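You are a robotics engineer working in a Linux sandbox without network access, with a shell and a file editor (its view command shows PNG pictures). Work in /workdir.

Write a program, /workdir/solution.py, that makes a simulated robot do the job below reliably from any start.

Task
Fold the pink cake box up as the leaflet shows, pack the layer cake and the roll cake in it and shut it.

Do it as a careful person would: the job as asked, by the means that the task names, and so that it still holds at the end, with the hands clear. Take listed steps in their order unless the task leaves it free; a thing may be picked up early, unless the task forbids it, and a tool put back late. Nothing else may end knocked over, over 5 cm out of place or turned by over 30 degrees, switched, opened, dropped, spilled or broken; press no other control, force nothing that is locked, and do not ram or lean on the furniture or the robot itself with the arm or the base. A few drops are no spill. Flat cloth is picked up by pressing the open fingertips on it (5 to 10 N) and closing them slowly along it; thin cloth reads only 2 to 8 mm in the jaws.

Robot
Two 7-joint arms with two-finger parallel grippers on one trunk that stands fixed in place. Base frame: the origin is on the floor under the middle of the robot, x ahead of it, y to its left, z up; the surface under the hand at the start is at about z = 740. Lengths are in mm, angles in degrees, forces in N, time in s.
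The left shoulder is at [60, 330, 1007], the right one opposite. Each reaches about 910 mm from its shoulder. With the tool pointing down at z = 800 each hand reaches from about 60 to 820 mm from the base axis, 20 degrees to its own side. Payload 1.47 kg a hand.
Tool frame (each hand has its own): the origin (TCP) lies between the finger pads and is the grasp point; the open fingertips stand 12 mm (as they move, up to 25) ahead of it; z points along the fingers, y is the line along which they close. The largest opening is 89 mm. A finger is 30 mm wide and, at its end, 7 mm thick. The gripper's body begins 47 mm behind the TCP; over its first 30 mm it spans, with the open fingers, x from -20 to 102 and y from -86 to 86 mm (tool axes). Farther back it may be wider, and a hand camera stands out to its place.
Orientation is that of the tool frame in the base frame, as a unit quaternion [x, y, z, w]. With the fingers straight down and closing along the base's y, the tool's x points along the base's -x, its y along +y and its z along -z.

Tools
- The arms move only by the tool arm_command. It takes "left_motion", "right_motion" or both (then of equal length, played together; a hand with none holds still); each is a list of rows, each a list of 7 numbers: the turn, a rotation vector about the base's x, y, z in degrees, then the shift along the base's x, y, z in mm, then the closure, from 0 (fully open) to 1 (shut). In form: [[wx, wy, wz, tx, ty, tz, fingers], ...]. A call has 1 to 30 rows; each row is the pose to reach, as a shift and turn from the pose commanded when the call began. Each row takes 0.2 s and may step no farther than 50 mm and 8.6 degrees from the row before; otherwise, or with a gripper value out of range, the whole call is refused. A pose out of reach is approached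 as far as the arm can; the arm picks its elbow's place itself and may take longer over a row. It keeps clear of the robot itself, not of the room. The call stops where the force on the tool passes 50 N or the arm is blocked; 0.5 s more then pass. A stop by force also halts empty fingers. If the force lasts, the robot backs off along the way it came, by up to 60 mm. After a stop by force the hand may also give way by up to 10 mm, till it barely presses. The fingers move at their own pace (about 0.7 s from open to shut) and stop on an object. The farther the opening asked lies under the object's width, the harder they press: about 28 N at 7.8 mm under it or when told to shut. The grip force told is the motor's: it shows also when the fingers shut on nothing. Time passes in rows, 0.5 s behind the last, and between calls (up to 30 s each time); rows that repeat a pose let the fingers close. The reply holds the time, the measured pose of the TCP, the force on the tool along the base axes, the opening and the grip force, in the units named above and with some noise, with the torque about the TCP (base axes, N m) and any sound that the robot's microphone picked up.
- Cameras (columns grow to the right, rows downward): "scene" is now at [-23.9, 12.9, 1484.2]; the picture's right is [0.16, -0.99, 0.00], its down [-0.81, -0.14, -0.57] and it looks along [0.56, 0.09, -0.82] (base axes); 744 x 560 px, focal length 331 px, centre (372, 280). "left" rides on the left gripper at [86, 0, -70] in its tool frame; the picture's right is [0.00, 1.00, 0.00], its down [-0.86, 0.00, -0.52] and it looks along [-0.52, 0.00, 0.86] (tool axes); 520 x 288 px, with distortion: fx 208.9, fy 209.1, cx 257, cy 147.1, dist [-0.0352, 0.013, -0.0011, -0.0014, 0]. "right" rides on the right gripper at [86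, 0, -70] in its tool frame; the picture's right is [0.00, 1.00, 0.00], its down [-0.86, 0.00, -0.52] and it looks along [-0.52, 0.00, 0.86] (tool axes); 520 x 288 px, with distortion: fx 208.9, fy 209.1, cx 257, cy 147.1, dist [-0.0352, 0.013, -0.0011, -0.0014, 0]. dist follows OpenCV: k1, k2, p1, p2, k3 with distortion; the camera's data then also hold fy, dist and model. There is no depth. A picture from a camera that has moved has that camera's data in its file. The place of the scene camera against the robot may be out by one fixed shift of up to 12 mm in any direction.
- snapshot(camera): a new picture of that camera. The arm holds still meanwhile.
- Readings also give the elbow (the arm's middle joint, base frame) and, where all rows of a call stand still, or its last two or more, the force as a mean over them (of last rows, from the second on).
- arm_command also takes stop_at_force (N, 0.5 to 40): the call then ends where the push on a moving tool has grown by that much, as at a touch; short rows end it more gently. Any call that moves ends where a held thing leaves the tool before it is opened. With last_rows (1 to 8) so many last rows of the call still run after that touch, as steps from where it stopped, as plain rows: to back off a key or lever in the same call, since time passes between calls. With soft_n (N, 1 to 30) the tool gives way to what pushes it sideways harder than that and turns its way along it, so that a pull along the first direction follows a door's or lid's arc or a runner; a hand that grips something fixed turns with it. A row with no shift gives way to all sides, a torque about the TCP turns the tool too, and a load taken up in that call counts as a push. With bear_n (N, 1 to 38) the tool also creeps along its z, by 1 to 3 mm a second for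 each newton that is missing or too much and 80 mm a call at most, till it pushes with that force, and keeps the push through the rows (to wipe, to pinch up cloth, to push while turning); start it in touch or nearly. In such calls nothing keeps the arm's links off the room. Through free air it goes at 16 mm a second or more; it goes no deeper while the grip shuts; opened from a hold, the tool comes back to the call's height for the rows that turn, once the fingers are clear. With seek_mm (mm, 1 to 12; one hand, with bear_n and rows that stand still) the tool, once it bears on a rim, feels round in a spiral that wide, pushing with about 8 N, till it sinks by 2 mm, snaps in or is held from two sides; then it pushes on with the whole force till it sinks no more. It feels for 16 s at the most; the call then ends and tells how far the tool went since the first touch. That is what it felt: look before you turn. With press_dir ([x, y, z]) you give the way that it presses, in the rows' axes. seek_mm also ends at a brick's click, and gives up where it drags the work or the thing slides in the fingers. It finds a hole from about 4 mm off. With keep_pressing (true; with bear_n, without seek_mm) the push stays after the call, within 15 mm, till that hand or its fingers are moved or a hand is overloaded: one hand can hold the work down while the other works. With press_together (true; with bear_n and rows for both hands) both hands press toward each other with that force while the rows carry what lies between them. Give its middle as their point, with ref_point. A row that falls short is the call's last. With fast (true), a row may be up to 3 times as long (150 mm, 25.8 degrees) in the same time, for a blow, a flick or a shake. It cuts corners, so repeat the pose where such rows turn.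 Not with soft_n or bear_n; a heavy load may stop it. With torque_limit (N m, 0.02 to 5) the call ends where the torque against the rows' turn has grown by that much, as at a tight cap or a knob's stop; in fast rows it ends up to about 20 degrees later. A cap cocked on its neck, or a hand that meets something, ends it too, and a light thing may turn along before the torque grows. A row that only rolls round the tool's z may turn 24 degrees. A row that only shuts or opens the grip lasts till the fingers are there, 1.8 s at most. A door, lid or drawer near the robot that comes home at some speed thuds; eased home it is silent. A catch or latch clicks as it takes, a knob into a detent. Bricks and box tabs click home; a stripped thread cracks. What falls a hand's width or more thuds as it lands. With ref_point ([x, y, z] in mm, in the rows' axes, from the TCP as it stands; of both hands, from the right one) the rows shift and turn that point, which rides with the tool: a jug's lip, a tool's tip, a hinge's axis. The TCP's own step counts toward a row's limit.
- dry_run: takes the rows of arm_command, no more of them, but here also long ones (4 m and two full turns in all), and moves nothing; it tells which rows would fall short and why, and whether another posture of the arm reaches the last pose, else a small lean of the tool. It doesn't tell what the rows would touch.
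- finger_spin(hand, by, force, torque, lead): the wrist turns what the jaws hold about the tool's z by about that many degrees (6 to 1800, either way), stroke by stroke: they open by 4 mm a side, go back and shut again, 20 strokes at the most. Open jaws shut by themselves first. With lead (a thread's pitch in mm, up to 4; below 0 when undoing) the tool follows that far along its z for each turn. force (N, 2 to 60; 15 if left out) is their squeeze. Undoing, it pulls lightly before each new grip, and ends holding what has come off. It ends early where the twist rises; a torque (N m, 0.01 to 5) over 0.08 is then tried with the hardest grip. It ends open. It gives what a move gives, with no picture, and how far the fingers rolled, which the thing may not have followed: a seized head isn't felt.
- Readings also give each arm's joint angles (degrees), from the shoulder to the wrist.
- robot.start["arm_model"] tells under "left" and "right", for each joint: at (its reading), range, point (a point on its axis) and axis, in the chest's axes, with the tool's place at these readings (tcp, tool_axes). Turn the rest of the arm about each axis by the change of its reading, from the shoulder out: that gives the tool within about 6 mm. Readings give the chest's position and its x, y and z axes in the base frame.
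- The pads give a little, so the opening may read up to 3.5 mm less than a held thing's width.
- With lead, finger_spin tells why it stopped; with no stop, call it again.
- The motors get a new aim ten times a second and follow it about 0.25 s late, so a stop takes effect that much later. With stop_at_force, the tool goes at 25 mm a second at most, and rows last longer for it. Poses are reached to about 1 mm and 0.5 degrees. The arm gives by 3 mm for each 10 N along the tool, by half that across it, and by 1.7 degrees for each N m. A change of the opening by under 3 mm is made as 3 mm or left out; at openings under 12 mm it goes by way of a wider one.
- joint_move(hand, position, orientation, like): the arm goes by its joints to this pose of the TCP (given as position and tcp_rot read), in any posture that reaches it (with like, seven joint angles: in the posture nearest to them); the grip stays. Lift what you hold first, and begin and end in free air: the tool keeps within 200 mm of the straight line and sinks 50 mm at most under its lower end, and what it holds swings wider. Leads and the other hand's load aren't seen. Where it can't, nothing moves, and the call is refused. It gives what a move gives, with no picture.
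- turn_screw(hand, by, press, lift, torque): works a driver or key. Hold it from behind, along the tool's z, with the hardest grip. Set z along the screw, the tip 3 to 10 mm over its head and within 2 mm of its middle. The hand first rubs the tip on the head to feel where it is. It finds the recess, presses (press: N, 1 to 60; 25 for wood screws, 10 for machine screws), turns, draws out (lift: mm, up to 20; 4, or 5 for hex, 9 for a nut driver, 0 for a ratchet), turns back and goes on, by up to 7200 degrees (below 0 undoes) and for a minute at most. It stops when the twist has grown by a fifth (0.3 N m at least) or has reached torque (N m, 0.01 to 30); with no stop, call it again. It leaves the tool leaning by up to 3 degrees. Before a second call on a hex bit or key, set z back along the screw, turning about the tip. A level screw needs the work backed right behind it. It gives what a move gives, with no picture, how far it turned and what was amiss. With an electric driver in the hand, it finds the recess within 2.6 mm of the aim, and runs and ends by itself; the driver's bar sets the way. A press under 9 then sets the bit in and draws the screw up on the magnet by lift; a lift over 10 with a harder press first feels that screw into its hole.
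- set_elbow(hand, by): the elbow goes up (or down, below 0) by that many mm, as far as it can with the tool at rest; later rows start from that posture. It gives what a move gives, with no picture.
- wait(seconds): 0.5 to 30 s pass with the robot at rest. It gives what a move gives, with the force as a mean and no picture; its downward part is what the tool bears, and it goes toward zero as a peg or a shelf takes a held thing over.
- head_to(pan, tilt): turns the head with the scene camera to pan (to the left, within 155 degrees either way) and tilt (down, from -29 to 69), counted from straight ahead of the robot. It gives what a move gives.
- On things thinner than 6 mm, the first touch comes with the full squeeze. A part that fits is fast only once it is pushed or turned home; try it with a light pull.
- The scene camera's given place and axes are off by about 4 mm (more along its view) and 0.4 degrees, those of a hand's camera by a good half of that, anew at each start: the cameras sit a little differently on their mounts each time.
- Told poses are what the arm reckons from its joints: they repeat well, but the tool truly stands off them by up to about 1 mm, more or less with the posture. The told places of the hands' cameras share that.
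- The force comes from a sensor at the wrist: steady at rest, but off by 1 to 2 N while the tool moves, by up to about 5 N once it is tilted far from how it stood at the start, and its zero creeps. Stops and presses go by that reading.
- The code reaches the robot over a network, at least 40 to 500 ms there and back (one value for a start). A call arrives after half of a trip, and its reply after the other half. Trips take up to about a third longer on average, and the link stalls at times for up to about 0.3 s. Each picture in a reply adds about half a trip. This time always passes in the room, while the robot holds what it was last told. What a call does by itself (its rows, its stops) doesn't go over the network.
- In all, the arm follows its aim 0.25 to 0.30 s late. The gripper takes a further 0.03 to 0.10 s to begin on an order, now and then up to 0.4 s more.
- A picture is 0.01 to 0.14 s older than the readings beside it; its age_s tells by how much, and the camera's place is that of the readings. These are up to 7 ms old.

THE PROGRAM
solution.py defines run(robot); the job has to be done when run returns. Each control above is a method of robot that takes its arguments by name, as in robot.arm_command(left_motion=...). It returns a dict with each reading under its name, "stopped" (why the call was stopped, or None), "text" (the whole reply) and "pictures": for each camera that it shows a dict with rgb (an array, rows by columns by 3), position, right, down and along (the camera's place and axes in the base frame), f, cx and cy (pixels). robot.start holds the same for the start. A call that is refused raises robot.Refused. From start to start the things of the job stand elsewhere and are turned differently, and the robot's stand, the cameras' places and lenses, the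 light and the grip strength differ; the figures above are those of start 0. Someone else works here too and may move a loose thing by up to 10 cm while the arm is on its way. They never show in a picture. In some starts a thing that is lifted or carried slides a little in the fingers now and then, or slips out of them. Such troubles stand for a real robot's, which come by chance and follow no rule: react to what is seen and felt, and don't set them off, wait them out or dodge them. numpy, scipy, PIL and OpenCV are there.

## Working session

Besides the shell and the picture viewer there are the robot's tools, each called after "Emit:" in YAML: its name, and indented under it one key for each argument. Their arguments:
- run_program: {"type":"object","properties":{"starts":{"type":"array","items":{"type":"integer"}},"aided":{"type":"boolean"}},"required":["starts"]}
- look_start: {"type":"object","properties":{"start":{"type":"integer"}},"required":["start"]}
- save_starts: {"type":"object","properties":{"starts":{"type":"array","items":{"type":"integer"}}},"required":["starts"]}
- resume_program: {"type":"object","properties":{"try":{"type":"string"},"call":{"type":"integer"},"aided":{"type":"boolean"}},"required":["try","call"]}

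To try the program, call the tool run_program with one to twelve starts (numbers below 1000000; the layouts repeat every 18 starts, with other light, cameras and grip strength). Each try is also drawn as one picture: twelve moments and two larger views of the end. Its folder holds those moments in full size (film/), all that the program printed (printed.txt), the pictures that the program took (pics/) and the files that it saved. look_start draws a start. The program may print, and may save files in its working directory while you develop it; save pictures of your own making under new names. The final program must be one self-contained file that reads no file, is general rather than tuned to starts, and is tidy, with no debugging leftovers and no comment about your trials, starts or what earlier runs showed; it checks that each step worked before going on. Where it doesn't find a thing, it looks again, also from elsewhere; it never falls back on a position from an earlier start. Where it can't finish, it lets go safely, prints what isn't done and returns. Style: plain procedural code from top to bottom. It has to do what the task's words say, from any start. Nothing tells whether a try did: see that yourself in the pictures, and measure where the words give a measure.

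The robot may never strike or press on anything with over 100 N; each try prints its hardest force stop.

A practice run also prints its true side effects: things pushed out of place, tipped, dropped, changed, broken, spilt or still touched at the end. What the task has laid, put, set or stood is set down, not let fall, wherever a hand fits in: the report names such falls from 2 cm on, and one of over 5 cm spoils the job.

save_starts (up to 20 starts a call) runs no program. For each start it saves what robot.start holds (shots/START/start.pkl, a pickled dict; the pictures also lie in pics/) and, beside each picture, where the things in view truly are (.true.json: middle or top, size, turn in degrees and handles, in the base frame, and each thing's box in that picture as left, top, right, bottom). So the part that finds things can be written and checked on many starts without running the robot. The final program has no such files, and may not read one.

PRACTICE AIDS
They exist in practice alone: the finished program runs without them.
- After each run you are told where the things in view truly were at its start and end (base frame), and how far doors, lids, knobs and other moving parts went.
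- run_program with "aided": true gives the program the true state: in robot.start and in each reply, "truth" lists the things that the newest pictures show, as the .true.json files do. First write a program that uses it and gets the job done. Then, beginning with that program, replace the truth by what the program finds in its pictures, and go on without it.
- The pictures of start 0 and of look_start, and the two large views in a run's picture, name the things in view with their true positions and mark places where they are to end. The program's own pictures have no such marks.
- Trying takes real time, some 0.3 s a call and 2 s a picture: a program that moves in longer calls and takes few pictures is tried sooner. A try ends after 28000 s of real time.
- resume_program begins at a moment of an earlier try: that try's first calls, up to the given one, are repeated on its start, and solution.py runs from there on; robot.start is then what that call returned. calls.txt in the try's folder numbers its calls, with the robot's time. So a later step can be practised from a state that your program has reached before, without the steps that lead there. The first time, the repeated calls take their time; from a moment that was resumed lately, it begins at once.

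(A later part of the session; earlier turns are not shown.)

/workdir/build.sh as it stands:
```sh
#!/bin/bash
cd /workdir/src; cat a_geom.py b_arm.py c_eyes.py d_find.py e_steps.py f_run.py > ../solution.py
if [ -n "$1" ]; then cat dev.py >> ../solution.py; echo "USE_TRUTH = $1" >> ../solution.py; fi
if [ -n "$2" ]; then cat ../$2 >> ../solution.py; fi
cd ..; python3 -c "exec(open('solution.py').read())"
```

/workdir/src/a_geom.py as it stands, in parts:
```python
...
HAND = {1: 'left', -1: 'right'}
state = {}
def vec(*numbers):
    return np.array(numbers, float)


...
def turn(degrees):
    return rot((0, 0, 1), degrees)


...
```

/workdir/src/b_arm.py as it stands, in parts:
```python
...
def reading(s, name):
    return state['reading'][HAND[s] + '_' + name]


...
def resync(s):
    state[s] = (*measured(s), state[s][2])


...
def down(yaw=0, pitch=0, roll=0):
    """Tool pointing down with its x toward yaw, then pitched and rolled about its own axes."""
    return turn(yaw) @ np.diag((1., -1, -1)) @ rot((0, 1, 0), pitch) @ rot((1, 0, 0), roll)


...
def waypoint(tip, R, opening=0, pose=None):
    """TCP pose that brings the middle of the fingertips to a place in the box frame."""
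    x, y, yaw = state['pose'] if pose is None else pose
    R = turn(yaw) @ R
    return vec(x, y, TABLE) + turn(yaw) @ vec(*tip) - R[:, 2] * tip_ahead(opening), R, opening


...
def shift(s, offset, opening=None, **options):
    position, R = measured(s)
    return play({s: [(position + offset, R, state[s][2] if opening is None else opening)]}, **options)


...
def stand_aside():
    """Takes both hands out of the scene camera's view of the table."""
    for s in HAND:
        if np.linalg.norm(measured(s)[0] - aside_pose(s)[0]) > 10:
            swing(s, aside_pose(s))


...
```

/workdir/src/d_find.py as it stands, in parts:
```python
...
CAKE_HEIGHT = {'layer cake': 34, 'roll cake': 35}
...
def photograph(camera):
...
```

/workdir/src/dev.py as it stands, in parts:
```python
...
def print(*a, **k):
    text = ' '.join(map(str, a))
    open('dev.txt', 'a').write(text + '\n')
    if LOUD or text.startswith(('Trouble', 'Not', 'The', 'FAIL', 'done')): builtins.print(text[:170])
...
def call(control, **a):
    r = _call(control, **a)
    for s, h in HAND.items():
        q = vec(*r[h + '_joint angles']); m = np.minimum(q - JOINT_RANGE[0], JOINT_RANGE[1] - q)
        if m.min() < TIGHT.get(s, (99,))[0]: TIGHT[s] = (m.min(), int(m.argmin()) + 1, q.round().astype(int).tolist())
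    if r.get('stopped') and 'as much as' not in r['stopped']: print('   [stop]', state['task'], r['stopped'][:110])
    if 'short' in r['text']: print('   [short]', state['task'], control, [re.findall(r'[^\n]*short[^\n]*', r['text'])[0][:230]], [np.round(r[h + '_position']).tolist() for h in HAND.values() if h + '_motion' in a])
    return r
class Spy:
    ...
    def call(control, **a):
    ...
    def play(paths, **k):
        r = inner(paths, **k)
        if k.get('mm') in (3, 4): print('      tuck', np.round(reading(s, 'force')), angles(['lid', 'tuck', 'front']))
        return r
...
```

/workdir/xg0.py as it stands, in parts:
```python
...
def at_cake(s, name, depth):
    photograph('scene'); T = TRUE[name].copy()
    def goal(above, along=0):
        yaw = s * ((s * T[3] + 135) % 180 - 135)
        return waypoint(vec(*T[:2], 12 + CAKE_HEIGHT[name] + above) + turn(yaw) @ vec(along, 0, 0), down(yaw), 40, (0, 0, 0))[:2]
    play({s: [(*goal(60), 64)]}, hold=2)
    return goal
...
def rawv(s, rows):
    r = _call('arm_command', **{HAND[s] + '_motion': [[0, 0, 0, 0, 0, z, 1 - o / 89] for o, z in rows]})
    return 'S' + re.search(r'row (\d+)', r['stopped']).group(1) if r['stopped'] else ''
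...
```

```bash
cd /workdir && for d in runs/126_*; do echo $d; grep "^layer\|^roll" $d/dev.txt; done
```

```text
runs/126_start11
layer 2(1.0s -0.5/6.9>-0.5/6.3) 12(1.0s 0.7/3.8>0.7/4.0) 30(1.4s 1.1/3.2>1.1/3.6) 5S1(1.7s 0.3/1.3>0.3/1.1)D 16(1.7s 2.0/5.9>1.2/7.0) 44(1.4s 0.1/20.7>0.1/3.0)D 8(1.6s 1.1/5.9>1.1/6.3) 22(1.3s 0.7/8.0>0.7/2.3)D
roll  12(1.2s 1.5/3.9>1.5/4.0) 2S1(1.8s 0.7/3.1>0.3/1.1)D 22(1.9s 2.0/7.6>2.0/7.8) 8(1.6s 2.0/6.8>2.0/7.7) 44(1.2s 1.2/9.5>2.0/6.9) 16(1.6s 2.0/7.6>2.0/7.4) 5(1.6s 2.0/7.1>2.0/7.2) 30(1.8s 2.0/7.1>2.0/7.0) 12(1.8s 1.6/8.4>1.6/8.6) 2(1.7s 2.0/7.8>2.0/7.7) 22(1.7s 2.0/7.6>2.0/7.6) 8(1.6s 2.0/7.6>2.0/6.6) 44(1.2s 1.2/8.8>2.0/7.4) 16(1.7s 2.0/6.1>2.0/6.6) 5(1.5s 2.0/6.7>2.0/7.4) 30(1.9s 2.0/7.6>2.0/7.0) 12(1.6s 2.0/7.6>2.0/7.3) 2(1.6s 2.0/7.4>2.0/7.1) 22(1.8s 2.0/7.6>2.0/7.3) 8(1.6s 2.0/6.8>2.0/7.4) 44(2.0s 1.6/8.7>1.6/8.0) 16(2.0s 2.0/7.7>2.0/7.5) 5(1.6s 2.0/7.8>2.0/7.3) 30(1.8s 2.0/7.5>2.0/7.2)
runs/126_start12
layer 2S1(1.7s 0.6/2.1>0.3/1.9)D 12(1.3s -0.9/22.0>0.7/2.0)D 30(1.8s 1.4/7.4>1.4/6.5) 5(1.1s 0.7/10.2>1.4/7.6) 16(2.1s 1.4/7.7>1.4/7.4) 44(2.0s 1.4/7.0>1.4/7.0) 8(2.0s 1.4/7.9>1.4/7.3) 22(2.0s 1.4/7.5>1.4/7.3) 2(1.9s 1.4/7.1>1.4/7.5) 12(1.8s 1.7/6.9>1.7/6.9) 30(1.9s 1.4/7.2>1.4/7.1) 5(2.2s 1.7/7.5>1.4/7.0) 16(2.0s 1.4/7.5>1.4/7.1) 44(1.9s 1.4/7.1>1.4/6.5) 8(1.6s 1.4/6.9>1.4/7.1) 22(2.0s 1.7/6.8>1.7/6.4) 2(1.7s 1.4/6.9>1.4/7.1) 12(1.9s 1.7/7.3>1.4/7.8) 30(2.1s 1.4/8.1>1.4/7.4) 5(1.9s 1.4/8.0>1.4/7.5) 16(2.0s 1.4/7.1>1.4/7.2) 44(1.5s 0.7/10.3>1.4/7.3) 8(1.9s 1.7/8.8>1.4/7.4) 22(2.0s 1.4/8.2>1.4/7.5)
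roll  12(1.1s -0.3/6.8>-0.3/7.1) 2(1.3s 1.3/4.8>1.3/4.4) 22S1(1.9s 0.6/1.2>0.6/1.4)D 8(1.6s 1.4/6.7>1.4/6.7) 44(2.3s 1.7/8.3>1.4/6.9) 16(1.0s 0.0/16.4>0.7/2.2)D 5(1.7s 1.7/7.3>1.7/7.3) 30(1.9s 1.7/8.3>1.7/8.9) 12(2.1s 2.1/6.8>2.1/6.9) 2(1.9s 2.1/6.4>2.1/6.9) 22(1.8s 2.1/7.4>2.1/7.7) 8(1.7s 1.7/7.8>1.7/8.5) 44(1.9s 1.7/8.2>1.7/8.7) 16(2.0s 1.7/7.3>1.7/7.4) 5(1.7s 1.7/8.0>1.7/6.9) 30(2.1s 1.4/8.4>1.7/8.4) 12(1.1s 1.4/10.3>2.1/7.1) 2(1.8s 1.7/8.8>1.7/8.6) 22(2.0s 1.7/8.5>1.7/7.9) 8(1.7s 1.7/9.4>1.7/8.4) 44(2.1s 1.7/8.2>1.7/8.1) 16(2.0s 1.7/7.4>1.7/7.5) 5(1.9s 1.7/6.8>1.7/7.6) 30(1.9s 1.4/9.3>2.1/7.1)
runs/126_start4
layer 2(1.3s 1.7/4.8>1.7/4.1) 12(1.3s 1.4/4.5>1.4/4.8) 30(1.9s 1.4/1.7>1.4/3.5) 5(1.5s 0.7/4.9>0.7/4.3) 16(1.3s 1.4/3.9>1.4/4.0) 44S1(2.5s 0.7/0.8>0.3/1.0)D 8(1.3s 0.9/8.8>1.9/5.6) 22(2.0s 1.6/6.7>1.6/6.5) 2(2.0s 1.6/6.1>1.6/6.2) 12(1.5s 0.9/10.0>1.6/6.5) 30(2.2s 1.9/6.0>1.6/5.8) 5(1.4s 1.6/5.5>1.6/5.6) 16(1.3s 1.9/5.6>1.9/5.8) 44(1.5s 1.2/6.8>1.6/6.5) 8(1.3s 1.6/7.0>1.6/6.6) 22(1.7s 0.9/8.6>1.6/5.6) 2(1.3s 1.6/5.6>1.6/5.7) 12(1.4s 1.6/5.3>1.6/5.4) 30(1.5s 1.6/5.8>1.6/5.5) 5(1.3s 1.6/5.8>1.6/5.7) 16(1.4s 1.6/5.6>1.6/5.2) 44(1.5s 1.6/5.6>1.6/5.5) 8(1.5s 1.6/5.2>1.6/5.4) 22(1.5s 1.6/5.8>1.6/5.7)
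roll  12(1.3s 1.7/4.1>1.7/4.1) 2(1.4s 0.3/11.2>0.3/1.3)D 22(1.5s 0.9/8.2>1.3/6.7) 8(1.3s 0.9/7.8>1.9/5.9) 44(1.6s 0.9/11.2>1.9/5.6) 16(1.8s 1.3/7.1>1.3/6.4) 5(2.0s 1.3/6.9>1.3/6.5) 30(2.2s 1.9/5.5>1.9/5.8) 12(1.8s 1.3/6.9>1.3/7.0) 2(1.3s 0.9/7.8>1.3/6.7) 22(2.2s 1.9/5.9>1.9/5.6) 8(1.2s 1.9/5.5>1.9/5.5) 44(1.5s 0.6/8.6>1.9/5.3) 16(1.4s 1.9/5.3>1.9/5.5) 5(1.2s 1.9/5.7>1.9/5.5) 30(2.0s 1.3/6.6>1.3/6.6) 12(1.3s 0.6/8.6>0.2/2.7)D 2(1.3s 1.2/7.3>1.2/5.9) 22(1.8s 1.2/5.9>1.2/6.2) 8(1.3s 1.2/6.1>1.2/6.2) 44(1.7s 1.5/5.8>1.5/5.0) 16(1.5s 0.5/13.7>0.9/3.5) 5(1.3s 1.2/3.4>1.2/2.7)D 30(2.1s 1.5/6.2>1.5/6.3)
```

```bash
cd /workdir && d=$(ls -d runs/102_start* | head -1); awk '/^USE_TRUTH/{f=1} f' $d/solution.py | tail -28 | cut -c1-200; for d in runs/102_start*; do echo "-- $d"; cat $d/dev.txt $d/printed.txt 2>/dev/null | grep  "^layer\|^roll" | cut -c1-420 | head -2; done
```

```text
exec(open('/workdir/xg0.py').read())
print = builtins.print
def cake_true(name):
    t = state['reading']['truth']; t = t.get('things', t) if isinstance(t, dict) else t
    return next(x for x in t if x['name'] == name)
def pack_and_shut():
  rng = np.random.default_rng(int(abs(state['reading']['right_position'][0] * 10)))
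  for s, name, w, depth in ((1, 'layer cake', 37.0, 29), (-1, 'roll cake', 38.0, 27)):
    goal = at_cake(s, name, depth); out = []; ests = []
    for n in range(16):
        call('wait', seconds=0.5); c = cake_true(name); yaw = s * ((s * c['yaw'] + 135) % 180 - 135)
        P = vec(*c['centre'][:2], 12 + CAKE_HEIGHT[name] - depth) + turn(yaw) @ vec(rng.uniform(-3, 3), rng.uniform(-1.5, 1.5), 0)
        p, R, _ = waypoint(P, down(yaw + rng.uniform(-1.5, 1.5)), 40, (0, 0, 0))
        play({s: [(p, R, 50)]}, hold=2, mm=25)
        t0 = state['reading']['time_s']; S = rawv(s, [(w, 0)] * 5); dt = state['reading']['time_s'] - t0; resync(s)
        S += rawv(s, [(w, 5), (w, 10), (w, 15)] + [(w, 15)] * 4).lower(); ws = []
        for j in range(3):
            ws.append((reading(s, 'gripper_width'), reading(s, 'gripper_force')))
            if j < 2: S += rawv(s, [(w, 0)]).lower()
        up = cake_true(name)['centre'][2] - c['centre'][2]
        W, F = np.mean(ws, 0); est = W + F / 0.55; ests.append(est)
        out.append('%s%s%.0f/%.1f' % (S, '' if up > 11 else '!', W, F))
        resync(s); _call('arm_command', **{HAND[s] + '_motion': [[0, 0, 0, *((p - state[s][0]) * f).tolist(), 1 - w / 89] for f in (0.4, 0.7, 0.95)]})
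        raw(s, [(50, 0)]); resync(s); state[s] = (*state[s][:2], 50)
        if est < 39.3: break
    print(name[:5], ' '.join(out), cake_true(name).get('size'))
    shift(s, vec(0, 0, 80), 56)
  stand_aside(); call('head_to', pan=150, tilt=-20); photograph('scene')
-- runs/102_start0
layer 38/1.9 37/2.1 36/2.8 37/2.0 S5s1!38/1.8 s6!37/1.9 s4!38/2.2 S4!37/1.2 [140.0, 42.0, 34.0]
roll  38/0.9 37/2.0 S538/0.7 s3!38/0.8 37/1.1 S338/0.7 S538/0.7 S5!39/0.7 38/0.5 [140.0, 42.0, 35.0]
-- runs/102_start1
layer 38/1.9 38/2.4 s5!38/1.8 38/1.8 37/2.1 s7!37/1.9 38/1.9 37/1.7 s6!38/1.8 38/2.0 s7!38/1.7 38/1.9 37/2.1 !38/1.9 37/1.9 s6!38/1.7 [140.0, 42.0, 34.0]
roll  38/1.0 S537/1.7 38/0.9 38/1.2 S538/0.7 38/0.5 S538/1.0 38/0.6 S538/1.0 36/2.2 38/0.6 [140.0, 42.0, 35.0]
-- runs/102_start11
layer s1!37/1.7 s137/1.9 37/1.7 37/2.4 S4!36/1.6 [140.0, 42.0, 34.0]
roll  38/1.2 37/2.5 37/1.8 38/1.8 S538/0.9 38/0.7 37/1.3 s438/0.8 [140.0, 42.0, 35.0]
-- runs/102_start24
layer 38/1.7 37/2.0 37/2.2 !38/2.2 37/2.1 S4!38/0.9 s5!36/1.6 S5!37/0.8 [140.0, 42.0, 34.0]
roll  38/1.4 38/2.2 S538/0.5 [140.0, 42.0, 35.0]
-- runs/102_start4
layer 38/1.9 38/1.8 S4!37/0.8 [140.0, 42.0, 34.0]
roll  38/1.0 S438/0.9 S438/0.9 38/0.9 37/1.1 [140.0, 42.0, 35.0]
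-- runs/102_start43
layer 38/2.1 38/2.2 S338/1.5 38/2.3 37/2.5 38/2.2 37/2.5 38/2.4 37/2.3 S437/1.4 [140.0, 42.0, 34.0]
roll  38/1.2 37/1.7 S4!38/0.6 38/0.4 [140.0, 42.0, 35.0]
-- runs/102_start44
layer 38/1.4 38/1.8 38/1.6 38/2.0 38/1.9 38/2.3 s3!38/1.8 38/2.0 38/2.0 38/1.9 38/1.8 38/1.9 38/1.8 38/2.1 38/1.9 38/2.1 [140.0, 42.0, 34.0]
roll  38/1.0 38/1.2 39/1.2 38/1.2 39/1.3 38/1.8 39/1.3 38/1.5 39/1.2 38/1.3 s738/1.6 38/1.5 38/1.5 38/1.3 39/1.3 38/1.4 [140.0, 42.0, 35.0]
-- runs/102_start45
layer s6!38/2.0 s7!38/2.0 !38/2.0 38/1.9 s3!38/2.4 37/2.4 s538/2.0 38/2.3 38/1.8 37/2.4 s4!38/1.9 36/2.6 37/2.1 37/2.7 s1!38/2.4 s1!38/2.1 [140.0, 42.0, 34.0]
roll  38/1.0 38/1.9 38/1.8 38/1.5 S5!38/0.4 [140.0, 42.0, 35.0]
-- runs/102_start46
layer 37/2.3 37/1.9 S5s5!38/1.6 s4!37/1.4 S5!37/1.3 s7!37/1.6 S5!37/1.6 S5!37/1.1 S5!37/1.3 s4!37/1.4 S5!37/1.1 [140.0, 42.0, 34.0]
roll  38/1.3 37/1.9 37/2.0 S538/1.0 38/0.9 37/1.4 38/0.9 S538/0.7 S5!39/0.6 S538/0.5 [140.0, 42.0, 35.0]
-- runs/102_start47
layer 38/1.5 38/1.9 38/1.8 38/1.8 38/2.1 38/2.2 38/2.3 S4!37/0.6 [140.0, 42.0, 34.0]
roll  38/1.3 38/1.5 s3!39/1.2 38/1.2 S538/1.0 38/1.2 39/1.5 38/1.4 S538/1.4 S5s4!38/0.3 [140.0, 42.0, 35.0]
-- runs/102_start48
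layer 38/1.8 38/1.9 37/2.7 38/2.1 37/2.0 37/2.7 37/2.2 S4!37/1.3 37/1.4 s6!37/1.5 37/1.9 s1!37/1.3 36/2.0 37/1.8 37/1.2 S5!38/0.8 [140.0, 42.0, 34.0]
roll  38/1.3 38/1.7 S538/1.6 38/1.5 S538/1.2 38/1.0 S5!38/0.2 [140.0, 42.0, 35.0]
-- runs/102_start6
layer 36/3.5 38/2.0 35/4.3 S3!37/1.2 !37/0.8 [140.0, 42.0, 34.0]
roll  S4!38/0.6 37/1.5 38/0.8 37/1.3 [140.0, 42.0, 35.0]
```

```bash
cd /workdir && d=$(ls -d runs/106_start* | head -1); awk '/^USE_TRUTH/{f=1} f' $d/solution.py | tail -22 | cut -c1-220; for d in runs/106_start*; do echo "-- $d $(cat $d/dev.txt $d/printed.txt 2>/dev/null | grep -v "^The box\|^done" | cut -c1-200 | head -2 | tr '\n' '|')"; done; sed -n '100,104p' runs/121_start4/calls.txt | cut -c1-250; ls runs/121_start4
```

```text
USE_TRUTH = False
exec(open('/workdir/xg0.py').read())
print = builtins.print
def pack_and_shut():
  def both(o, n=1, z=0): _call('arm_command', **{HAND[s] + '_motion': [[0, 0, 0, 0, 0, z, 1 - o / 89]] * n for s in HAND})
  def W(): return '%.0f,%.0f' % (reading(1, 'gripper_width'), reading(-1, 'gripper_width'))
  def F(): return '%.1f,%.1f' % (reading(1, 'gripper_force'), reading(-1, 'gripper_force'))
  a, b, c, d = [], [], [], []
  for k in range(5):
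    both(89, 5); both(0, 1, 5); a.append(W() + '/' + F()); both(0, 6); b.append('%.1f/' % reading(1, 'gripper_width') + F()); both(89, 1, -5); c.append(W())
  for o in (6, 3, 1.5): both(20, 3); both(o, 6); d.append('%.1f/' % reading(1, 'gripper_width') + F())
  print('closing', *a); print('shut', *b); print('opening', *c); print('near', *d)
  stand_aside(); call('head_to', pan=150, tilt=-20); photograph('scene'); photograph('left'); photograph('right')
-- runs/106_start1 closing 0,0/22.5,18.0 0,0/22.7,22.6 0,0/23.0,22.8 0,0/23.0,22.5 0,0/22.7,22.9|shut 0.0/22.9,18.6 0.0/22.2,22.9 0.0/22.7,23.3 0.0/23.0,22.6 0.0/22.9,22.9|
-- runs/106_start11 closing 0,0/19.7,22.8 0,0/18.6,22.9 0,0/22.5,19.6 0,0/18.4,16.6 0,0/22.8,23.0|shut 0.0/19.0,23.1 0.0/19.4,22.7 0.0/22.5,19.2 0.0/22.7,22.9 0.0/23.1,22.8|
-- runs/106_start19 closing 0,0/17.4,17.9 0,0/19.5,15.5 0,0/19.0,19.4 0,0/19.1,17.9 6,5/3.3,3.1|shut 0.0/16.7,18.2 0.0/19.7,15.4 0.0/19.3,19.3 0.0/19.8,17.7 0.0/16.6,19.2|
-- runs/106_start37 closing 0,0/19.7,20.3 0,0/22.2,22.5 0,0/23.0,19.7 0,0/20.2,19.2 0,0/22.4,22.7|shut 0.0/19.0,20.5 0.0/22.9,22.7 0.0/22.1,19.7 0.0/19.7,19.9 0.0/22.7,22.5|
-- runs/106_start4 closing 0,0/22.4,22.8 0,0/21.5,22.4 0,0/23.0,22.5 0,0/22.5,22.7 0,0/22.7,23.2|shut 0.0/23.3,22.8 0.0/21.7,22.6 0.0/23.0,23.3 0.0/22.5,22.6 0.0/21.9,22.4|
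-- runs/106_start43 closing 0,0/22.2,22.6 0,0/22.8,23.1 0,0/22.7,22.6 0,0/22.9,19.7 0,0/22.6,23.3|shut 0.0/22.5,22.3 0.0/22.9,22.5 0.0/22.4,22.5 0.0/22.4,20.1 0.0/22.5,22.7|
-- runs/106_start6 closing 0,0/22.3,19.3 0,0/23.2,22.7 0,0/23.0,22.7 0,0/22.9,22.5 0,0/22.9,19.8|shut 0.0/22.7,19.4 0.0/22.4,22.8 0.0/22.7,22.8 0.0/23.0,22.9 0.0/22.5,19.3|
100 301.9 s snapshot
101 303.7 s snapshot
102 308.2 s arm_command
103 310.1 s arm_command
104 311.4 s arm_command
calls.txt
dev.txt
film
film.png
log.pkl
pics
printed.txt
solution.py
```

```bash
cd /workdir && cat > xs.py <<'EOF'
exec(open('/workdir/xg0.py').read())
def cake_true(name):
    t = state['reading']['truth']; t = t.get('things', t) if isinstance(t, dict) else t
    return next(x for x in t if x['name'] == name)
def pack_and_shut():
  for s, name, depth in ((1, 'layer cake', 27), (-1, 'roll cake', 23)):
    goal = at_cake(s, name, depth); w0 = 42
    V = ('plain', 'board4', 'board8', 'yaw25', 'roll20', 'end', 'high', 'pitch35'); out = {v: [] for v in V}
    for n in range(5):
      for v in V[::s]:
        call('wait', seconds=0.5); c = cake_true(name); yaw = s * ((s * c['yaw'] + 135) % 180 - 135); sign = 1 if n % 2 else -1
        P = vec(*c['centre'][:2], 12 + CAKE_HEIGHT[name] - depth); R = down(yaw)
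        if v == 'yaw25': R = down(yaw + 25 * sign)
        if v == 'roll20': R = down(yaw, 0, 20 * sign); P[2] += 8
        if v == 'pitch35': R = down(yaw, 35); P[2] += 4
        if v == 'end': P += turn(yaw) @ vec(76 * sign, 0, 0)
        if v == 'high': P[2] = 12 + CAKE_HEIGHT[name] - (6 if s > 0 else 18)
        p, R, _ = waypoint(P, R, 40, (0, 0, 0))
        play({s: [(p, R, 66)]}, hold=2, mm=25)
        if v.startswith('board'):
            play({s: [(p, R, 46)]}, hold=2)
            shift(s, vec(0, 0, -16), 46, stop_at_force=2.5); shift(s, vec(0, 0, -0.5 if v == 'board4' else -2.5), 46)
        t0 = state['reading']['time_s']; w = w0 - 8.4
        S = rawv(s, [(w, 0)]); dt = state['reading']['time_s'] - t0; a = (reading(s, 'gripper_width') - w, reading(s, 'gripper_force'))
        call('wait', seconds=1.5); fz = reading(s, 'force')[2]
        if v.startswith('board'): rawv(s, [(w, 4)]); call('wait', seconds=1.5)
        F = np.mean([call('wait', seconds=0.5)[HAND[s] + '_gripper_force'] for _ in range(2)])
        est = reading(s, 'gripper_width') + F / 0.7
        out[v].append('%s(%.1fs %.1f/%.1f>%.1f/%.1f%s)' % (S, dt, *a, reading(s, 'gripper_width') - w, F, ' z%.0f' % fz if v[0] == 'b' else ''))
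        if est < w0 - 2.5: w0 = round(est + 0.5); out[v][-1] += 'D'
        rawv(s, [(66, 0)]); resync(s); state[s] = (*state[s][:2], 66)
    for v in V: print(name[:5], v, ' '.join(out[v]))
    shift(s, vec(0, 0, 80), 66)
  stand_aside(); call('head_to', pan=150, tilt=-20); photograph('scene'); photograph('left'); photograph('right')
EOF
./build.sh False xs.py
```

```text
(no output)
```

Emit:
run_program:
  starts: [11,12]
  aided: true

```text
start 11: the program ran to its end; ended at 946 s after 679 calls; force stops 0; side effects: layer cake broken; roll cake broken; picture: runs/127_start11/film.png
truly, at the start (base frame, mm): pink cake box middle [448.0, -61.0, 741.0], turned -58.0 degrees; layer cake middle [550.0, 293.0, 769.0], turned 99.0 degrees; pink cake box inside top [451.0, -59.0, 742.0], turned -58.0 degrees; roll cake middle [561.0, -373.0, 769.0], turned 14.0 degrees; pink cake box left back ear middle [461.0, 91.0, 741.0], turned to 0.0 degrees (shut 90.0, open 0.0); pink cake box left lid wing middle [548.0, 131.0, 741.0], turned to 0.0 degrees (shut 90.0, open 0.0); pink cake box left outer wall middle [382.0, 45.0, 741.0], turned to 0.0 degrees (shut 90.0, open 0.0); pink cake box right front ear middle [435.0, -212.0, 741.0], turned to -0.0 degrees (shut 90.0, open 0.0); pink cake box left wall top middle [365.0, 72.0, 741.0], turned to 0.0 degrees (shut 90.0, open 0.0); pink cake box back wall middle [526.0, -12.0, 741.0], turned to -0.0 degrees (shut 90.0, open 0.0); pink cake box left inner wall middle [349.0, 98.0, 741.0], turned to 0.0 degrees (shut 90.0, open 0.0); pink cake box lid middle [604.0, 37.0, 741.0], turned to 0.0 degrees (shut 90.0, open 0.0); pink cake box right inner wall middle [547.0, -219.0, 741.0], turned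 to 0.0 degrees (shut 90.0, open 0.0); pink cake box right wall top middle [530.0, -193.0, 741.0], turned to 0.0 degrees (shut 90.0, open 0.0); pink cake box right outer wall middle [514.0, -167.0, 741.0], turned to 0.0 degrees (shut 90.0, open 0.0); red work board middle [561.0, -373.0, 746.0], turned 14.0 degrees
truly, at the end (base frame, mm): pink cake box middle [448.0, -61.0, 741.0], turned -58.0 degrees; pink cake box right front ear middle [435.0, -212.0, 741.0], turned to -0.0 degrees (shut 90.0, open 0.0); pink cake box front wall middle [369.0, -109.0, 741.0], turned to 0.0 degrees (shut 90.0, open 0.0); pink cake box left inner wall middle [349.0, 98.0, 741.0], turned to 0.0 degrees (shut 90.0, open 0.0)
truly, parts that move: pink cake box left back ear turns from 90 (shut) to 0 (open) degrees: 0 at the start, 0 to 0 on the way, 0 at the end; pink cake box left lid wing turns from 90 (shut) to 0 (open) degrees: 0 at the start, 0 to 0 on the way, 0 at the end; pink cake box left outer wall turns from 90 (shut) to 0 (open) degrees: 0 at the start, 0 to 0 on the way, 0 at the end; pink cake box right front ear turns from 90 (shut) to 0 (open) degrees: -0 at the start, -0 to -0 on the way, -0 at the end; pink cake box left wall top turns from 90 (shut) to 0 (open) degrees: 0 at the start, 0 to 0 on the way, 0 at the end; pink cake box back wall turns from 90 (shut) to 0 (open) degrees: -0 at the start, -0 to -0 on the way, -0 at the end; pink cake box left inner wall turns from 90 (shut) to 0 (open) degrees: 0 at the start, 0 to 0 on the way, 0 at the end; pink cake box lid turns from 90 (shut) to 0 (open) degrees: 0 at the start, 0 to 0 on the way, 0 at the end
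The box is folded, packed and shut.
done layer [270.9 250.5 -44. ] roll  [ -74.3 -341.5   46. ]

start 12: the program ran to its end; ended at 777 s after 512 calls; force stops 0; side effects: layer cake broken; roll cake broken; picture: runs/127_start12/film.png
truly, at the start (base frame, mm): pink cake box middle [494.0, 118.0, 741.0], turned -109.0 degrees; layer cake middle [633.0, 423.0, 769.0], turned -23.0 degrees; pink cake box inside top [498.0, 117.0, 742.0], turned -109.0 degrees; roll cake middle [572.0, -272.0, 769.0], turned -15.0 degrees; pink cake box right inner wall middle [434.0, -59.0, 741.0], turned to 0.0 degrees (shut 90.0, open 0.0); pink cake box left front ear middle [446.0, 262.0, 741.0], turned to -0.0 degrees (shut 90.0, open 0.0); pink cake box right wall top middle [444.0, -30.0, 741.0], turned to 0.0 degrees (shut 90.0, open 0.0); pink cake box right outer wall middle [454.0, 0.0, 741.0], turned to 0.0 degrees (shut 90.0, open 0.0); pink cake box left inner wall middle [554.0, 295.0, 741.0], turned to 0.0 degrees (shut 90.0, open 0.0); pink cake box left wall top middle [544.0, 266.0, 741.0], turned to 0.0 degrees (shut 90.0, open 0.0); pink cake box right back ear middle [542.0, -26.0, 741.0], turned to 0.0 degrees (shut 90.0, open 0.0); pink cake box left outer wall middle [534.0, 237.0, 741.0], turned to 0.0 degrees (shut 90.0, open 0.0); red work board middle [572.0, -272.0, 746.0], turned -15.0 degrees; pink cake box right front ear middle [369.0, 32.0, 741.0], turned to -0.0 degrees (shut 90.0, open 0.0); pink cake box front wall middle [407.0, 147.0, 741.0], turned to 0.0 degrees (shut 90.0, open 0.0); pink cake box right lid wing middle [636.0, -45.0, 741.0], turned to 0.0 degrees (shut 90.0, open 0.0)
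truly, at the end (base frame, mm): pink cake box middle [494.0, 118.0, 741.0], turned -109.0 degrees; roll cake middle [436.0, -418.0, 757.0], turned -67.0 degrees; pink cake box left front ear middle [446.0, 262.0, 741.0], turned to -0.0 degrees (shut 90.0, open 0.0); pink cake box front wall middle [407.0, 147.0, 741.0], turned to 0.0 degrees (shut 90.0, open 0.0)
truly, parts that move: pink cake box right inner wall turns from 90 (shut) to 0 (open) degrees: 0 at the start, 0 to 0 on the way, 0 at the end; pink cake box left front ear turns from 90 (shut) to 0 (open) degrees: -0 at the start, -0 to -0 on the way, -0 at the end; pink cake box right wall top turns from 90 (shut) to 0 (open) degrees: 0 at the start, 0 to 0 on the way, 0 at the end; pink cake box right outer wall turns from 90 (shut) to 0 (open) degrees: 0 at the start, 0 to 0 on the way, 0 at the end; pink cake box left inner wall turns from 90 (shut) to 0 (open) degrees: 0 at the start, 0 to 0 on the way, 0 at the end; pink cake box left wall top turns from 90 (shut) to 0 (open) degrees: 0 at the start, 0 to 0 on the way, 0 at the end; pink cake box right back ear turns from 90 (shut) to 0 (open) degrees: 0 at the start, 0 to 0 on the way, 0 at the end; pink cake box left outer wall turns from 90 (shut) to 0 (open) degrees: 0 at the start, 0 to 0 on the way, 0 at the end
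Not done: could not find the things (a hand fell short of its pose); the steps after it are left undone.
The right hand could not move away freely: a hand fell short of its pose
done layer [ 24.7 321.5  60. ] roll  [ 200.7 -343.4  -86. ]
```

```bash
cd /workdir && for d in runs/127_*; do echo $d; grep "^layer\|^roll\|Not\|stop" $d/dev.txt; done
```

```text
runs/127_start11
layer plain S1(1.8s 0.3/1.3>0.3/0.9)D (2.0s 1.8/7.2>1.8/7.0) (1.8s 1.5/8.9>1.5/8.6) (1.3s 1.5/8.6>1.5/8.3) (1.8s 1.5/5.7>1.5/6.1)
layer board4 (1.8s 1.3/5.8>1.6/6.8 z5) (1.6s 2.1/7.3>1.8/7.0 z5) (1.9s 1.8/9.0>1.8/8.1 z4) (1.9s 1.8/9.6>1.5/8.8 z6) (2.0s 1.5/6.5>1.5/6.3 z6)
layer board8 (1.9s 1.6/6.1>1.6/6.0 z8) (1.0s 1.4/10.5>1.8/6.0 z10) (2.0s 1.5/8.5>1.5/8.5 z10) (1.4s 1.8/9.7>1.5/8.4 z9) (2.8s 1.1/5.9>1.1/5.8 z9)
layer yaw25 (2.0s 1.6/7.5>1.6/7.1) (2.0s 1.8/6.7>1.8/6.7) (2.0s 1.8/7.5>1.8/7.2) (2.0s 1.8/8.1>1.8/8.0) (2.0s 1.5/8.8>1.1/7.6)
layer roll20 (1.7s 2.4/9.8>2.0/9.9) (1.9s 2.5/11.1>2.5/11.6) (1.8s 2.6/14.3>1.8/8.4) (1.8s 3.0/13.7>3.0/13.2) (1.5s 2.6/12.2>2.2/11.1)
layer end (1.4s 1.6/4.0>1.6/3.8) (1.2s 1.4/4.9>1.4/4.4) (1.8s 1.5/8.5>1.5/8.6) (1.8s 1.5/6.6>1.5/6.8) (1.8s 1.5/7.2>1.5/6.7)
layer high S1(1.8s 0.9/2.6>0.9/2.2)D S1(1.7s 1.0/3.0>0.6/2.1)D (1.8s 1.5/8.5>1.5/8.3) (1.2s 1.5/6.9>1.5/6.2) (1.2s 1.1/8.1>1.5/6.5)
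layer pitch35 (1.8s 1.8/7.1>1.8/7.2) (1.2s 1.5/10.5>1.5/8.8) (1.9s 1.8/7.7>1.8/7.4) (1.3s 1.5/6.7>1.5/6.2) (2.0s 1.5/8.2>1.1/7.3)
roll  plain (2.1s 1.8/6.5>1.8/7.0) (1.7s 1.8/7.2>1.8/6.9) (1.8s 1.8/6.9>1.8/6.8) (1.9s 1.8/7.0>1.8/7.0) (1.8s 1.8/7.0>1.8/7.7)
roll  board4 (1.8s 1.4/8.4>1.4/7.2 z4) (1.0s 1.0/9.9>1.8/7.2 z4) (1.8s 1.8/8.3>1.8/6.9 z3) (2.0s 2.2/7.7>1.8/6.7 z5) (1.6s 1.8/7.2>1.8/6.6 z4)
roll  board8 (2.0s 1.8/9.3>1.4/7.7 z7) (1.8s 1.4/6.5>1.8/6.8 z8) (1.6s 1.8/7.3>1.8/6.7 z6) (1.5s 1.8/8.1>1.4/7.8 z8) (1.7s 2.2/7.3>1.8/6.7 z7)
roll  yaw25 (1.8s 1.8/7.4>1.8/7.6) (1.8s 1.8/7.4>1.8/7.6) (1.8s 1.8/7.3>1.8/7.2) (1.7s 1.8/7.1>1.8/7.4) (1.9s 1.8/7.8>1.8/7.2)
roll  roll20 (1.8s 1.8/6.5>1.8/7.2) (1.8s 1.4/6.0>1.4/6.4) (1.8s 1.8/6.6>1.8/6.0) (1.7s 1.8/6.2>1.8/6.8) (1.7s 1.4/6.8>1.4/6.3)
roll  end (1.9s 1.8/6.6>1.8/6.8) (1.8s 1.8/7.3>1.8/6.5) (2.0s 1.8/6.5>1.8/7.2) (1.6s 1.8/6.7>1.8/7.3) (1.7s 1.8/7.5>1.8/7.7)
roll  high (1.7s 1.8/7.7>1.8/6.8) (1.8s 1.8/7.3>1.8/7.6) (1.8s 1.8/7.5>1.8/7.1) (1.8s 1.8/7.0>1.8/7.3) (1.7s 1.8/7.1>1.8/7.5)
roll  pitch35 (1.2s -3.2/17.7>0.7/1.7)D (1.9s 1.8/7.1>1.8/7.2) (1.8s 1.8/6.7>1.8/7.5) (1.8s 1.8/7.2>1.8/7.3) (1.7s 1.8/7.2>1.8/7.1)
runs/127_start12
layer plain S1(1.9s 0.7/3.0>0.4/2.2)D (2.0s 1.5/7.8>1.5/7.5) (2.1s 1.5/6.4>1.5/6.7) (2.1s 1.5/6.6>1.5/6.1) (2.5s 2.2/11.0>2.2/11.2)
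layer board4 (1.9s 1.8/8.0>1.1/6.4 z5) (1.7s 2.1/7.6>1.5/7.3 z4) (2.1s 1.8/8.3>1.5/6.9 z4) (2.0s 1.5/5.9>0.8/7.1 z5) (1.9s 2.5/10.4>2.5/10.1 z5)
layer board8 (1.5s 1.8/5.6>1.8/5.5 z6) (1.9s 2.1/8.8>1.1/8.4 z8) (2.3s 1.5/8.2>1.2/7.2 z8) (2.1s 0.8/5.5>1.5/6.2 z8) (2.1s 2.5/10.7>2.2/10.8 z8)
layer yaw25 (1.9s 1.8/6.6>1.1/6.5) (2.2s 1.5/7.4>1.5/6.8) (2.1s 1.8/9.0>1.5/7.3) S1(2.6s 0.8/6.5>0.2/5.2) (1.9s 2.2/11.8>2.2/12.1)
layer roll20 (1.9s 1.8/8.3>1.8/8.3) (1.9s 2.5/11.3>2.5/10.9) (1.3s 3.1/16.6>3.1/13.7) (1.3s 2.2/14.0>2.5/9.7) (1.3s 2.9/15.4>2.5/11.6)
layer end S1(2.0s 1.1/2.2>0.4/2.3)D S1(2.0s 0.8/6.1>0.1/3.2)D S1(2.1s 1.5/4.4>0.2/3.8)D (1.3s 0.8/4.6>0.8/4.1) (2.1s 2.2/11.6>2.2/11.6)
layer high (2.3s 2.1/8.5>1.5/8.1) (1.3s 0.5/9.9>1.5/7.2) (2.0s 1.5/6.5>1.5/6.8) S1(2.1s 1.5/3.2>0.5/2.7)D (1.9s 2.2/11.7>2.2/11.8)
layer pitch35 (2.3s 1.5/7.4>1.5/7.5) (2.2s 1.5/7.6>1.5/7.2) (1.9s 1.5/6.7>1.5/6.7) (2.1s 2.5/10.0>2.5/9.8) (2.2s 2.2/11.5>2.2/11.6)
Not done: could not find the things (a hand fell short of its pose); the steps after it are left undone.
```

```bash
cd /workdir && cat > xs.py <<'EOF'
exec(open('/workdir/xg0.py').read())
print = builtins.print
def pack_and_shut():
  for s, name, depth, w in ((1, 'layer cake', 27, 28.6), (-1, 'roll cake', 23, 27.6)):
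    goal = at_cake(s, name, depth); out = []
    p, R = goal(-depth); play({s: [(p, R, 64)]}, hold=2, mm=25)
    for n in range(12):
        rawv(s, [(50, 0)])
        t0 = state['reading']['time_s']
        S = rawv(s, [(w, 0)]); dt = state['reading']['time_s'] - t0
        call('wait', seconds=1.5 if n else 25); F = np.mean([call('wait', seconds=0.5)[HAND[s] + '_gripper_force'] for _ in range(2)])
        out.append('%s%.1fs:%.1f/%.1f' % (S, dt, reading(s, 'gripper_width') - w, F))
        if F < 4.5: break
    print(name[:5], ' '.join(out))
    rawv(s, [(56, 0)]); resync(s); shift(s, vec(0, 0, 80), 56)
  stand_aside(); call('head_to', pan=150, tilt=-20); photograph('scene'); photograph('left'); photograph('right')
EOF
./build.sh False xs.py
```

```text
(no output)
```

Emit:
run_program:
  starts: [11,12,6,4]
  aided: true

```text
start 11: the program ran to its end; ended at 187 s after 103 calls; force stops 0; side effects: layer cake broken; roll cake broken; picture: runs/128_start11/film.png
truly, at the start (base frame, mm): pink cake box middle [448.0, -61.0, 741.0], turned -58.0 degrees; layer cake middle [550.0, 293.0, 769.0], turned 99.0 degrees; pink cake box inside top [451.0, -59.0, 742.0], turned -58.0 degrees; roll cake middle [561.0, -373.0, 769.0], turned 14.0 degrees; pink cake box left back ear middle [461.0, 91.0, 741.0], turned to 0.0 degrees (shut 90.0, open 0.0); pink cake box left lid wing middle [548.0, 131.0, 741.0], turned to 0.0 degrees (shut 90.0, open 0.0); pink cake box left outer wall middle [382.0, 45.0, 741.0], turned to 0.0 degrees (shut 90.0, open 0.0); pink cake box right front ear middle [435.0, -212.0, 741.0], turned to -0.0 degrees (shut 90.0, open 0.0); pink cake box left wall top middle [365.0, 72.0, 741.0], turned to 0.0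 degrees (shut 90.0, open 0.0); pink cake box back wall middle [526.0, -12.0, 741.0], turned to -0.0 degrees (shut 90.0, open 0.0); pink cake box left inner wall middle [349.0, 98.0, 741.0], turned to 0.0 degrees (shut 90.0, open 0.0); pink cake box lid middle [604.0, 37.0, 741.0], turned to 0.0 degrees (shut 90.0, open 0.0); pink cake box right inner wall middle [547.0, -219.0, 741.0], turned to 0.0 degrees (shut 90.0, open 0.0); pink cake box right wall top middle [530.0, -193.0, 741.0], turned to 0.0 degrees (shut 90.0, open 0.0); pink cake box right outer wall middle [514.0, -167.0, 741.0], turned to 0.0 degrees (shut 90.0, open 0.0); red work board middle [561.0, -373.0, 746.0], turned 14.0 degrees
truly, at the end (base frame, mm): pink cake box middle [448.0, -61.0, 741.0], turned -58.0 degrees; pink cake box right front ear middle [435.0, -212.0, 741.0], turned to -0.0 degrees (shut 90.0, open 0.0); pink cake box front wall middle [369.0, -109.0, 741.0], turned to 0.0 degrees (shut 90.0, open 0.0); pink cake box left inner wall middle [349.0, 98.0, 741.0], turned to 0.0 degrees (shut 90.0, open 0.0)
truly, parts that move: pink cake box left back ear turns from 90 (shut) to 0 (open) degrees: 0 at the start, 0 to 0 on the way, 0 at the end; pink cake box left lid wing turns from 90 (shut) to 0 (open) degrees: 0 at the start, 0 to 0 on the way, 0 at the end; pink cake box left outer wall turns from 90 (shut) to 0 (open) degrees: 0 at the start, 0 to 0 on the way, 0 at the end; pink cake box right front ear turns from 90 (shut) to 0 (open) degrees: -0 at the start, -0 to -0 on the way, -0 at the end; pink cake box left wall top turns from 90 (shut) to 0 (open) degrees: 0 at the start, 0 to 0 on the way, 0 at the end; pink cake box back wall turns from 90 (shut) to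 0 (open) degrees: -0 at the start, -0 to -0 on the way, -0 at the end; pink cake box left inner wall turns from 90 (shut) to 0 (open) degrees: 0 at the start, 0 to 0 on the way, 0 at the end; pink cake box lid turns from 90 (shut) to 0 (open) degrees: 0 at the start, 0 to 0 on the way, 0 at the end
layer 2.0s:1.0/7.1 1.8s:1.4/6.5 1.1s:1.4/7.0 1.4s:-0.1/2.2
roll  1.6s:2.0/9.2 1.7s:2.0/9.2 1.6s:2.0/9.4 1.5s:2.0/9.2 1.6s:2.0/9.2 1.6s:2.0/9.1 1.9s:2.0/9.1 1.7s:2.0/9.4 1.7s:2.0/9.2 1.6s:2.0/9.1 1.6s:2.0/8.8 1.7s:2.0/9.6
The box is folded, packed and shut.
done layer [274.1 246.2 -23. ] roll  [ -67.8 -325.5   72. ]

start 12: the program ran to its end; ended at 182 s after 93 calls; force stops 0; side effects: layer cake broken; roll cake broken; picture: runs/128_start12/film.png
truly, at the start (base frame, mm): pink cake box middle [494.0, 118.0, 741.0], turned -109.0 degrees; layer cake middle [633.0, 423.0, 769.0], turned -23.0 degrees; pink cake box inside top [498.0, 117.0, 742.0], turned -109.0 degrees; roll cake middle [572.0, -272.0, 769.0], turned -15.0 degrees; pink cake box right inner wall middle [434.0, -59.0, 741.0], turned to 0.0 degrees (shut 90.0, open 0.0); pink cake box left front ear middle [446.0, 262.0, 741.0], turned to -0.0 degrees (shut 90.0, open 0.0); pink cake box right wall top middle [444.0, -30.0, 741.0], turned to 0.0 degrees (shut 90.0, open 0.0); pink cake box right outer wall middle [454.0, 0.0, 741.0], turned to 0.0 degrees (shut 90.0, open 0.0); pink cake box left inner wall middle [554.0, 295.0, 741.0], turned to 0.0 degrees (shut 90.0, open 0.0); pink cake box left wall top middle [544.0, 266.0, 741.0], turned to 0.0 degrees (shut 90.0, open 0.0); pink cake box right back ear middle [542.0, -26.0, 741.0], turned to 0.0 degrees (shut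 90.0, open 0.0); pink cake box left outer wall middle [534.0, 237.0, 741.0], turned to 0.0 degrees (shut 90.0, open 0.0); red work board middle [572.0, -272.0, 746.0], turned -15.0 degrees; pink cake box right front ear middle [369.0, 32.0, 741.0], turned to -0.0 degrees (shut 90.0, open 0.0); pink cake box front wall middle [407.0, 147.0, 741.0], turned to 0.0 degrees (shut 90.0, open 0.0); pink cake box right lid wing middle [636.0, -45.0, 741.0], turned to 0.0 degrees (shut 90.0, open 0.0)
truly, at the end (base frame, mm): pink cake box middle [494.0, 118.0, 741.0], turned -109.0 degrees; pink cake box left front ear middle [446.0, 262.0, 741.0], turned to -0.0 degrees (shut 90.0, open 0.0); pink cake box front wall middle [407.0, 147.0, 741.0], turned to 0.0 degrees (shut 90.0, open 0.0)
truly, parts that move: pink cake box right inner wall turns from 90 (shut) to 0 (open) degrees: 0 at the start, 0 to 0 on the way, 0 at the end; pink cake box left front ear turns from 90 (shut) to 0 (open) degrees: -0 at the start, -0 to -0 on the way, -0 at the end; pink cake box right wall top turns from 90 (shut) to 0 (open) degrees: 0 at the start, 0 to 0 on the way, 0 at the end; pink cake box right outer wall turns from 90 (shut) to 0 (open) degrees: 0 at the start, 0 to 0 on the way, 0 at the end; pink cake box left inner wall turns from 90 (shut) to 0 (open) degrees: 0 at the start, 0 to 0 on the way, 0 at the end; pink cake box left wall top turns from 90 (shut) to 0 (open) degrees: 0 at the start, 0 to 0 on the way, 0 at the end; pink cake box right back ear turns from 90 (shut) to 0 (open) degrees: 0 at the start, 0 to 0 on the way, 0 at the end; pink cake box left outer wall turns from 90 (shut) to 0 (open) degrees: 0 at the start, 0 to 0 on the way, 0 at the end
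layer 1.1s:1.4/7.2 1.1s:0.4/1.6
roll  1.7s:1.4/9.9 1.7s:2.1/9.0 1.9s:2.1/9.0 1.8s:2.1/8.3 1.7s:2.1/9.0 1.7s:2.1/9.0 1.9s:2.1/8.5 1.9s:2.1/9.3 1.7s:2.1/9.1 1.6s:2.1/9.1 1.7s:2.1/9.0 2.1s:1.4/9.0
The box is folded, packed and shut.
done layer [ 33.4 333.   86. ] roll  [ 202.6 -342.7  -86. ]

start 6: the program ran to its end; ended at 134 s after 53 calls; force stops 0; side effects: layer cake broken; roll cake broken; picture: runs/128_start6/film.png
truly, at the start (base frame, mm): pink cake box middle [547.0, 90.0, 741.0], turned -106.0 degrees; layer cake middle [638.0, 435.0, 769.0], turned -50.0 degrees; pink cake box inside top [550.0, 88.0, 742.0], turned -106.0 degrees; roll cake middle [618.0, -220.0, 769.0], turned -93.0 degrees; pink cake box right inner wall middle [495.0, -90.0, 741.0], turned to 0.0 degrees (shut 90.0, open 0.0); pink cake box right wall top middle [503.0, -61.0, 741.0], turned to 0.0 degrees (shut 90.0, open 0.0); pink cake box left front ear middle [493.0, 232.0, 741.0], turned to -0.0 degrees (shut 90.0, open 0.0); pink cake box right outer wall middle [512.0, -31.0, 741.0], turned to 0.0 degrees (shut 90.0, open 0.0); pink cake box right front ear middle [425.0, -2.0, 741.0], turned to -0.0 degrees (shut 90.0, open 0.0); pink cake box left inner wall middle [598.0, 269.0, 741.0], turned to 0.0 degrees (shut 90.0, open 0.0); pink cake box left wall top middle [590.0, 240.0, 741.0], turned to 0.0 degrees (shut 90.0, open 0.0); pink cake box left outer wall middle [581.0, 210.0, 741.0], turned to 0.0 degrees (shut 90.0, open 0.0); red work board middle [618.0, -220.0, 746.0], turned -93.0 degrees; pink cake box right back ear middle [600.0, -53.0, 741.0], turned to 0.0 degrees (shut 90.0, open 0.0); black work board middle [638.0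, 435.0, 746.0], turned -50.0 degrees; pink cake box front wall middle [458.0, 115.0, 741.0], turned to 0.0 degrees (shut 90.0, open 0.0)
truly, at the end (base frame, mm): pink cake box front wall middle [458.0, 115.0, 741.0], turned to 0.0 degrees (shut 90.0, open 0.0)
truly, parts that move: pink cake box right inner wall turns from 90 (shut) to 0 (open) degrees: 0 at the start, 0 to 0 on the way, 0 at the end; pink cake box right wall top turns from 90 (shut) to 0 (open) degrees: 0 at the start, 0 to 0 on the way, 0 at the end; pink cake box left front ear turns from 90 (shut) to 0 (open) degrees: -0 at the start, -0 to -0 on the way, -0 at the end; pink cake box right outer wall turns from 90 (shut) to 0 (open) degrees: 0 at the start, 0 to 0 on the way, 0 at the end; pink cake box right front ear turns from 90 (shut) to 0 (open) degrees: -0 at the start, -0 to -0 on the way, -0 at the end; pink cake box left inner wall turns from 90 (shut) to 0 (open) degrees: 0 at the start, 0 to 0 on the way, 0 at the end; pink cake box left wall top turns from 90 (shut) to 0 (open) degrees: 0 at the start, 0 to 0 on the way, 0 at the end; pink cake box left outer wall turns from 90 (shut) to 0 (open) degrees: 0 at the start, 0 to 0 on the way, 0 at the end
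layer 1.2s:0.3/1.6
roll  1.8s:1.6/6.7 2.0s:1.6/7.1 2.2s:1.3/6.7 1.5s:1.3/7.2 S12.5s:0.3/2.0
The box is folded, packed and shut.
done layer [ -7.6 356.7  56. ] roll  [ 153.7 -278.4   13. ]

start 4: the program ran to its end; ended at 261 s after 128 calls; force stops 0; side effects: layer cake broken; roll cake broken; picture: runs/128_start4/film.png
truly, at the start (base frame, mm): pink cake box middle [562.0, -28.0, 741.0], turned -108.0 degrees; layer cake middle [671.0, 388.0, 769.0], turned -150.0 degrees; pink cake box inside top [566.0, -29.0, 742.0], turned -108.0 degrees; roll cake middle [711.0, -298.0, 769.0], turned -155.0 degrees; pink cake box left front ear middle [513.0, 116.0, 741.0], turned to -0.0 degrees (shut 90.0, open 0.0); pink cake box front wall middle [474.0, 1.0, 741.0], turned to 0.0 degrees (shut 90.0, open 0.0); pink cake box left outer wall middle [601.0, 91.0, 741.0], turned to 0.0 degrees (shut 90.0, open 0.0); pink cake box left wall top middle [610.0, 121.0, 741.0], turned to 0.0 degrees (shut 90.0, open 0.0); pink cake box left inner wall middle [620.0, 150.0, 741.0], turned to 0.0 degrees (shut 90.0, open 0.0); pink cake box right front ear middle [438.0, -115.0, 741.0], turned to -0.0 degrees (shut 90.0, open 0.0); pink cake box left back ear middle [686.0, 60.0, 741.0], turned to 0.0 degrees (shut 90.0, open 0.0); pink cake box back wall middle [650.0, -57.0, 741.0], turned to -0.0 degrees (shut 90.0, open 0.0); pink cake box right outer wall middle [523.0, -147.0, 741.0], turned to 0.0 degrees (shut 90.0, open 0.0); pink cake box right wall top middle [513.0, -176.0, 741.0], turned to 0.0 degrees (shut 90.0, open 0.0); black work board middle [671.0, 388.0, 746.0], turned -150.0 degrees
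truly, at the end (base frame, mm): pink cake box right front ear middle [438.0, -115.0, 741.0], turned to -0.0 degrees (shut 90.0, open 0.0)
truly, parts that move: pink cake box left front ear turns from 90 (shut) to 0 (open) degrees: -0 at the start, -0 to -0 on the way, -0 at the end; pink cake box front wall turns from 90 (shut) to 0 (open) degrees: 0 at the start, 0 to 0 on the way, 0 at the end; pink cake box left outer wall turns from 90 (shut) to 0 (open) degrees: 0 at the start, 0 to 0 on the way, 0 at the end; pink cake box left wall top turns from 90 (shut) to 0 (open) degrees: 0 at the start, 0 to 0 on the way, 0 at the end; pink cake box left inner wall turns from 90 (shut) to 0 (open) degrees: 0 at the start, 0 to 0 on the way, 0 at the end; pink cake box right front ear turns from 90 (shut) to 0 (open) degrees: -0 at the start, -0 to -0 on the way, -0 at the end; pink cake box left back ear turns from 90 (shut) to 0 (open) degrees: 0 at the start, 0 to 0 on the way, 0 at the end; pink cake box back wall turns from 90 (shut) to 0 (open) degrees: -0 at the start, -0 to -0 on the way, -0 at the end
layer 1.4s:1.3/7.3 1.4s:1.3/6.5 1.6s:1.3/6.8 2.0s:1.7/5.9 1.5s:1.7/6.0 2.0s:1.3/6.5 1.3s:1.3/6.7 1.2s:1.3/6.0 S12.7s:0.0/2.8
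roll  1.3s:2.3/8.0 1.3s:2.0/9.1 2.1s:2.3/7.9 2.0s:2.0/8.4 2.0s:2.3/7.5 2.0s:2.0/8.5 1.3s:2.0/9.2 2.0s:2.3/7.8 1.8s:2.0/8.5 2.1s:2.3/7.5 2.0s:2.0/8.7 2.1s:2.3/7.3
The box is folded, packed and shut.
done layer [-23.9 429.6 -42. ] roll  [ 226.1 -210.4  -47. ]
```

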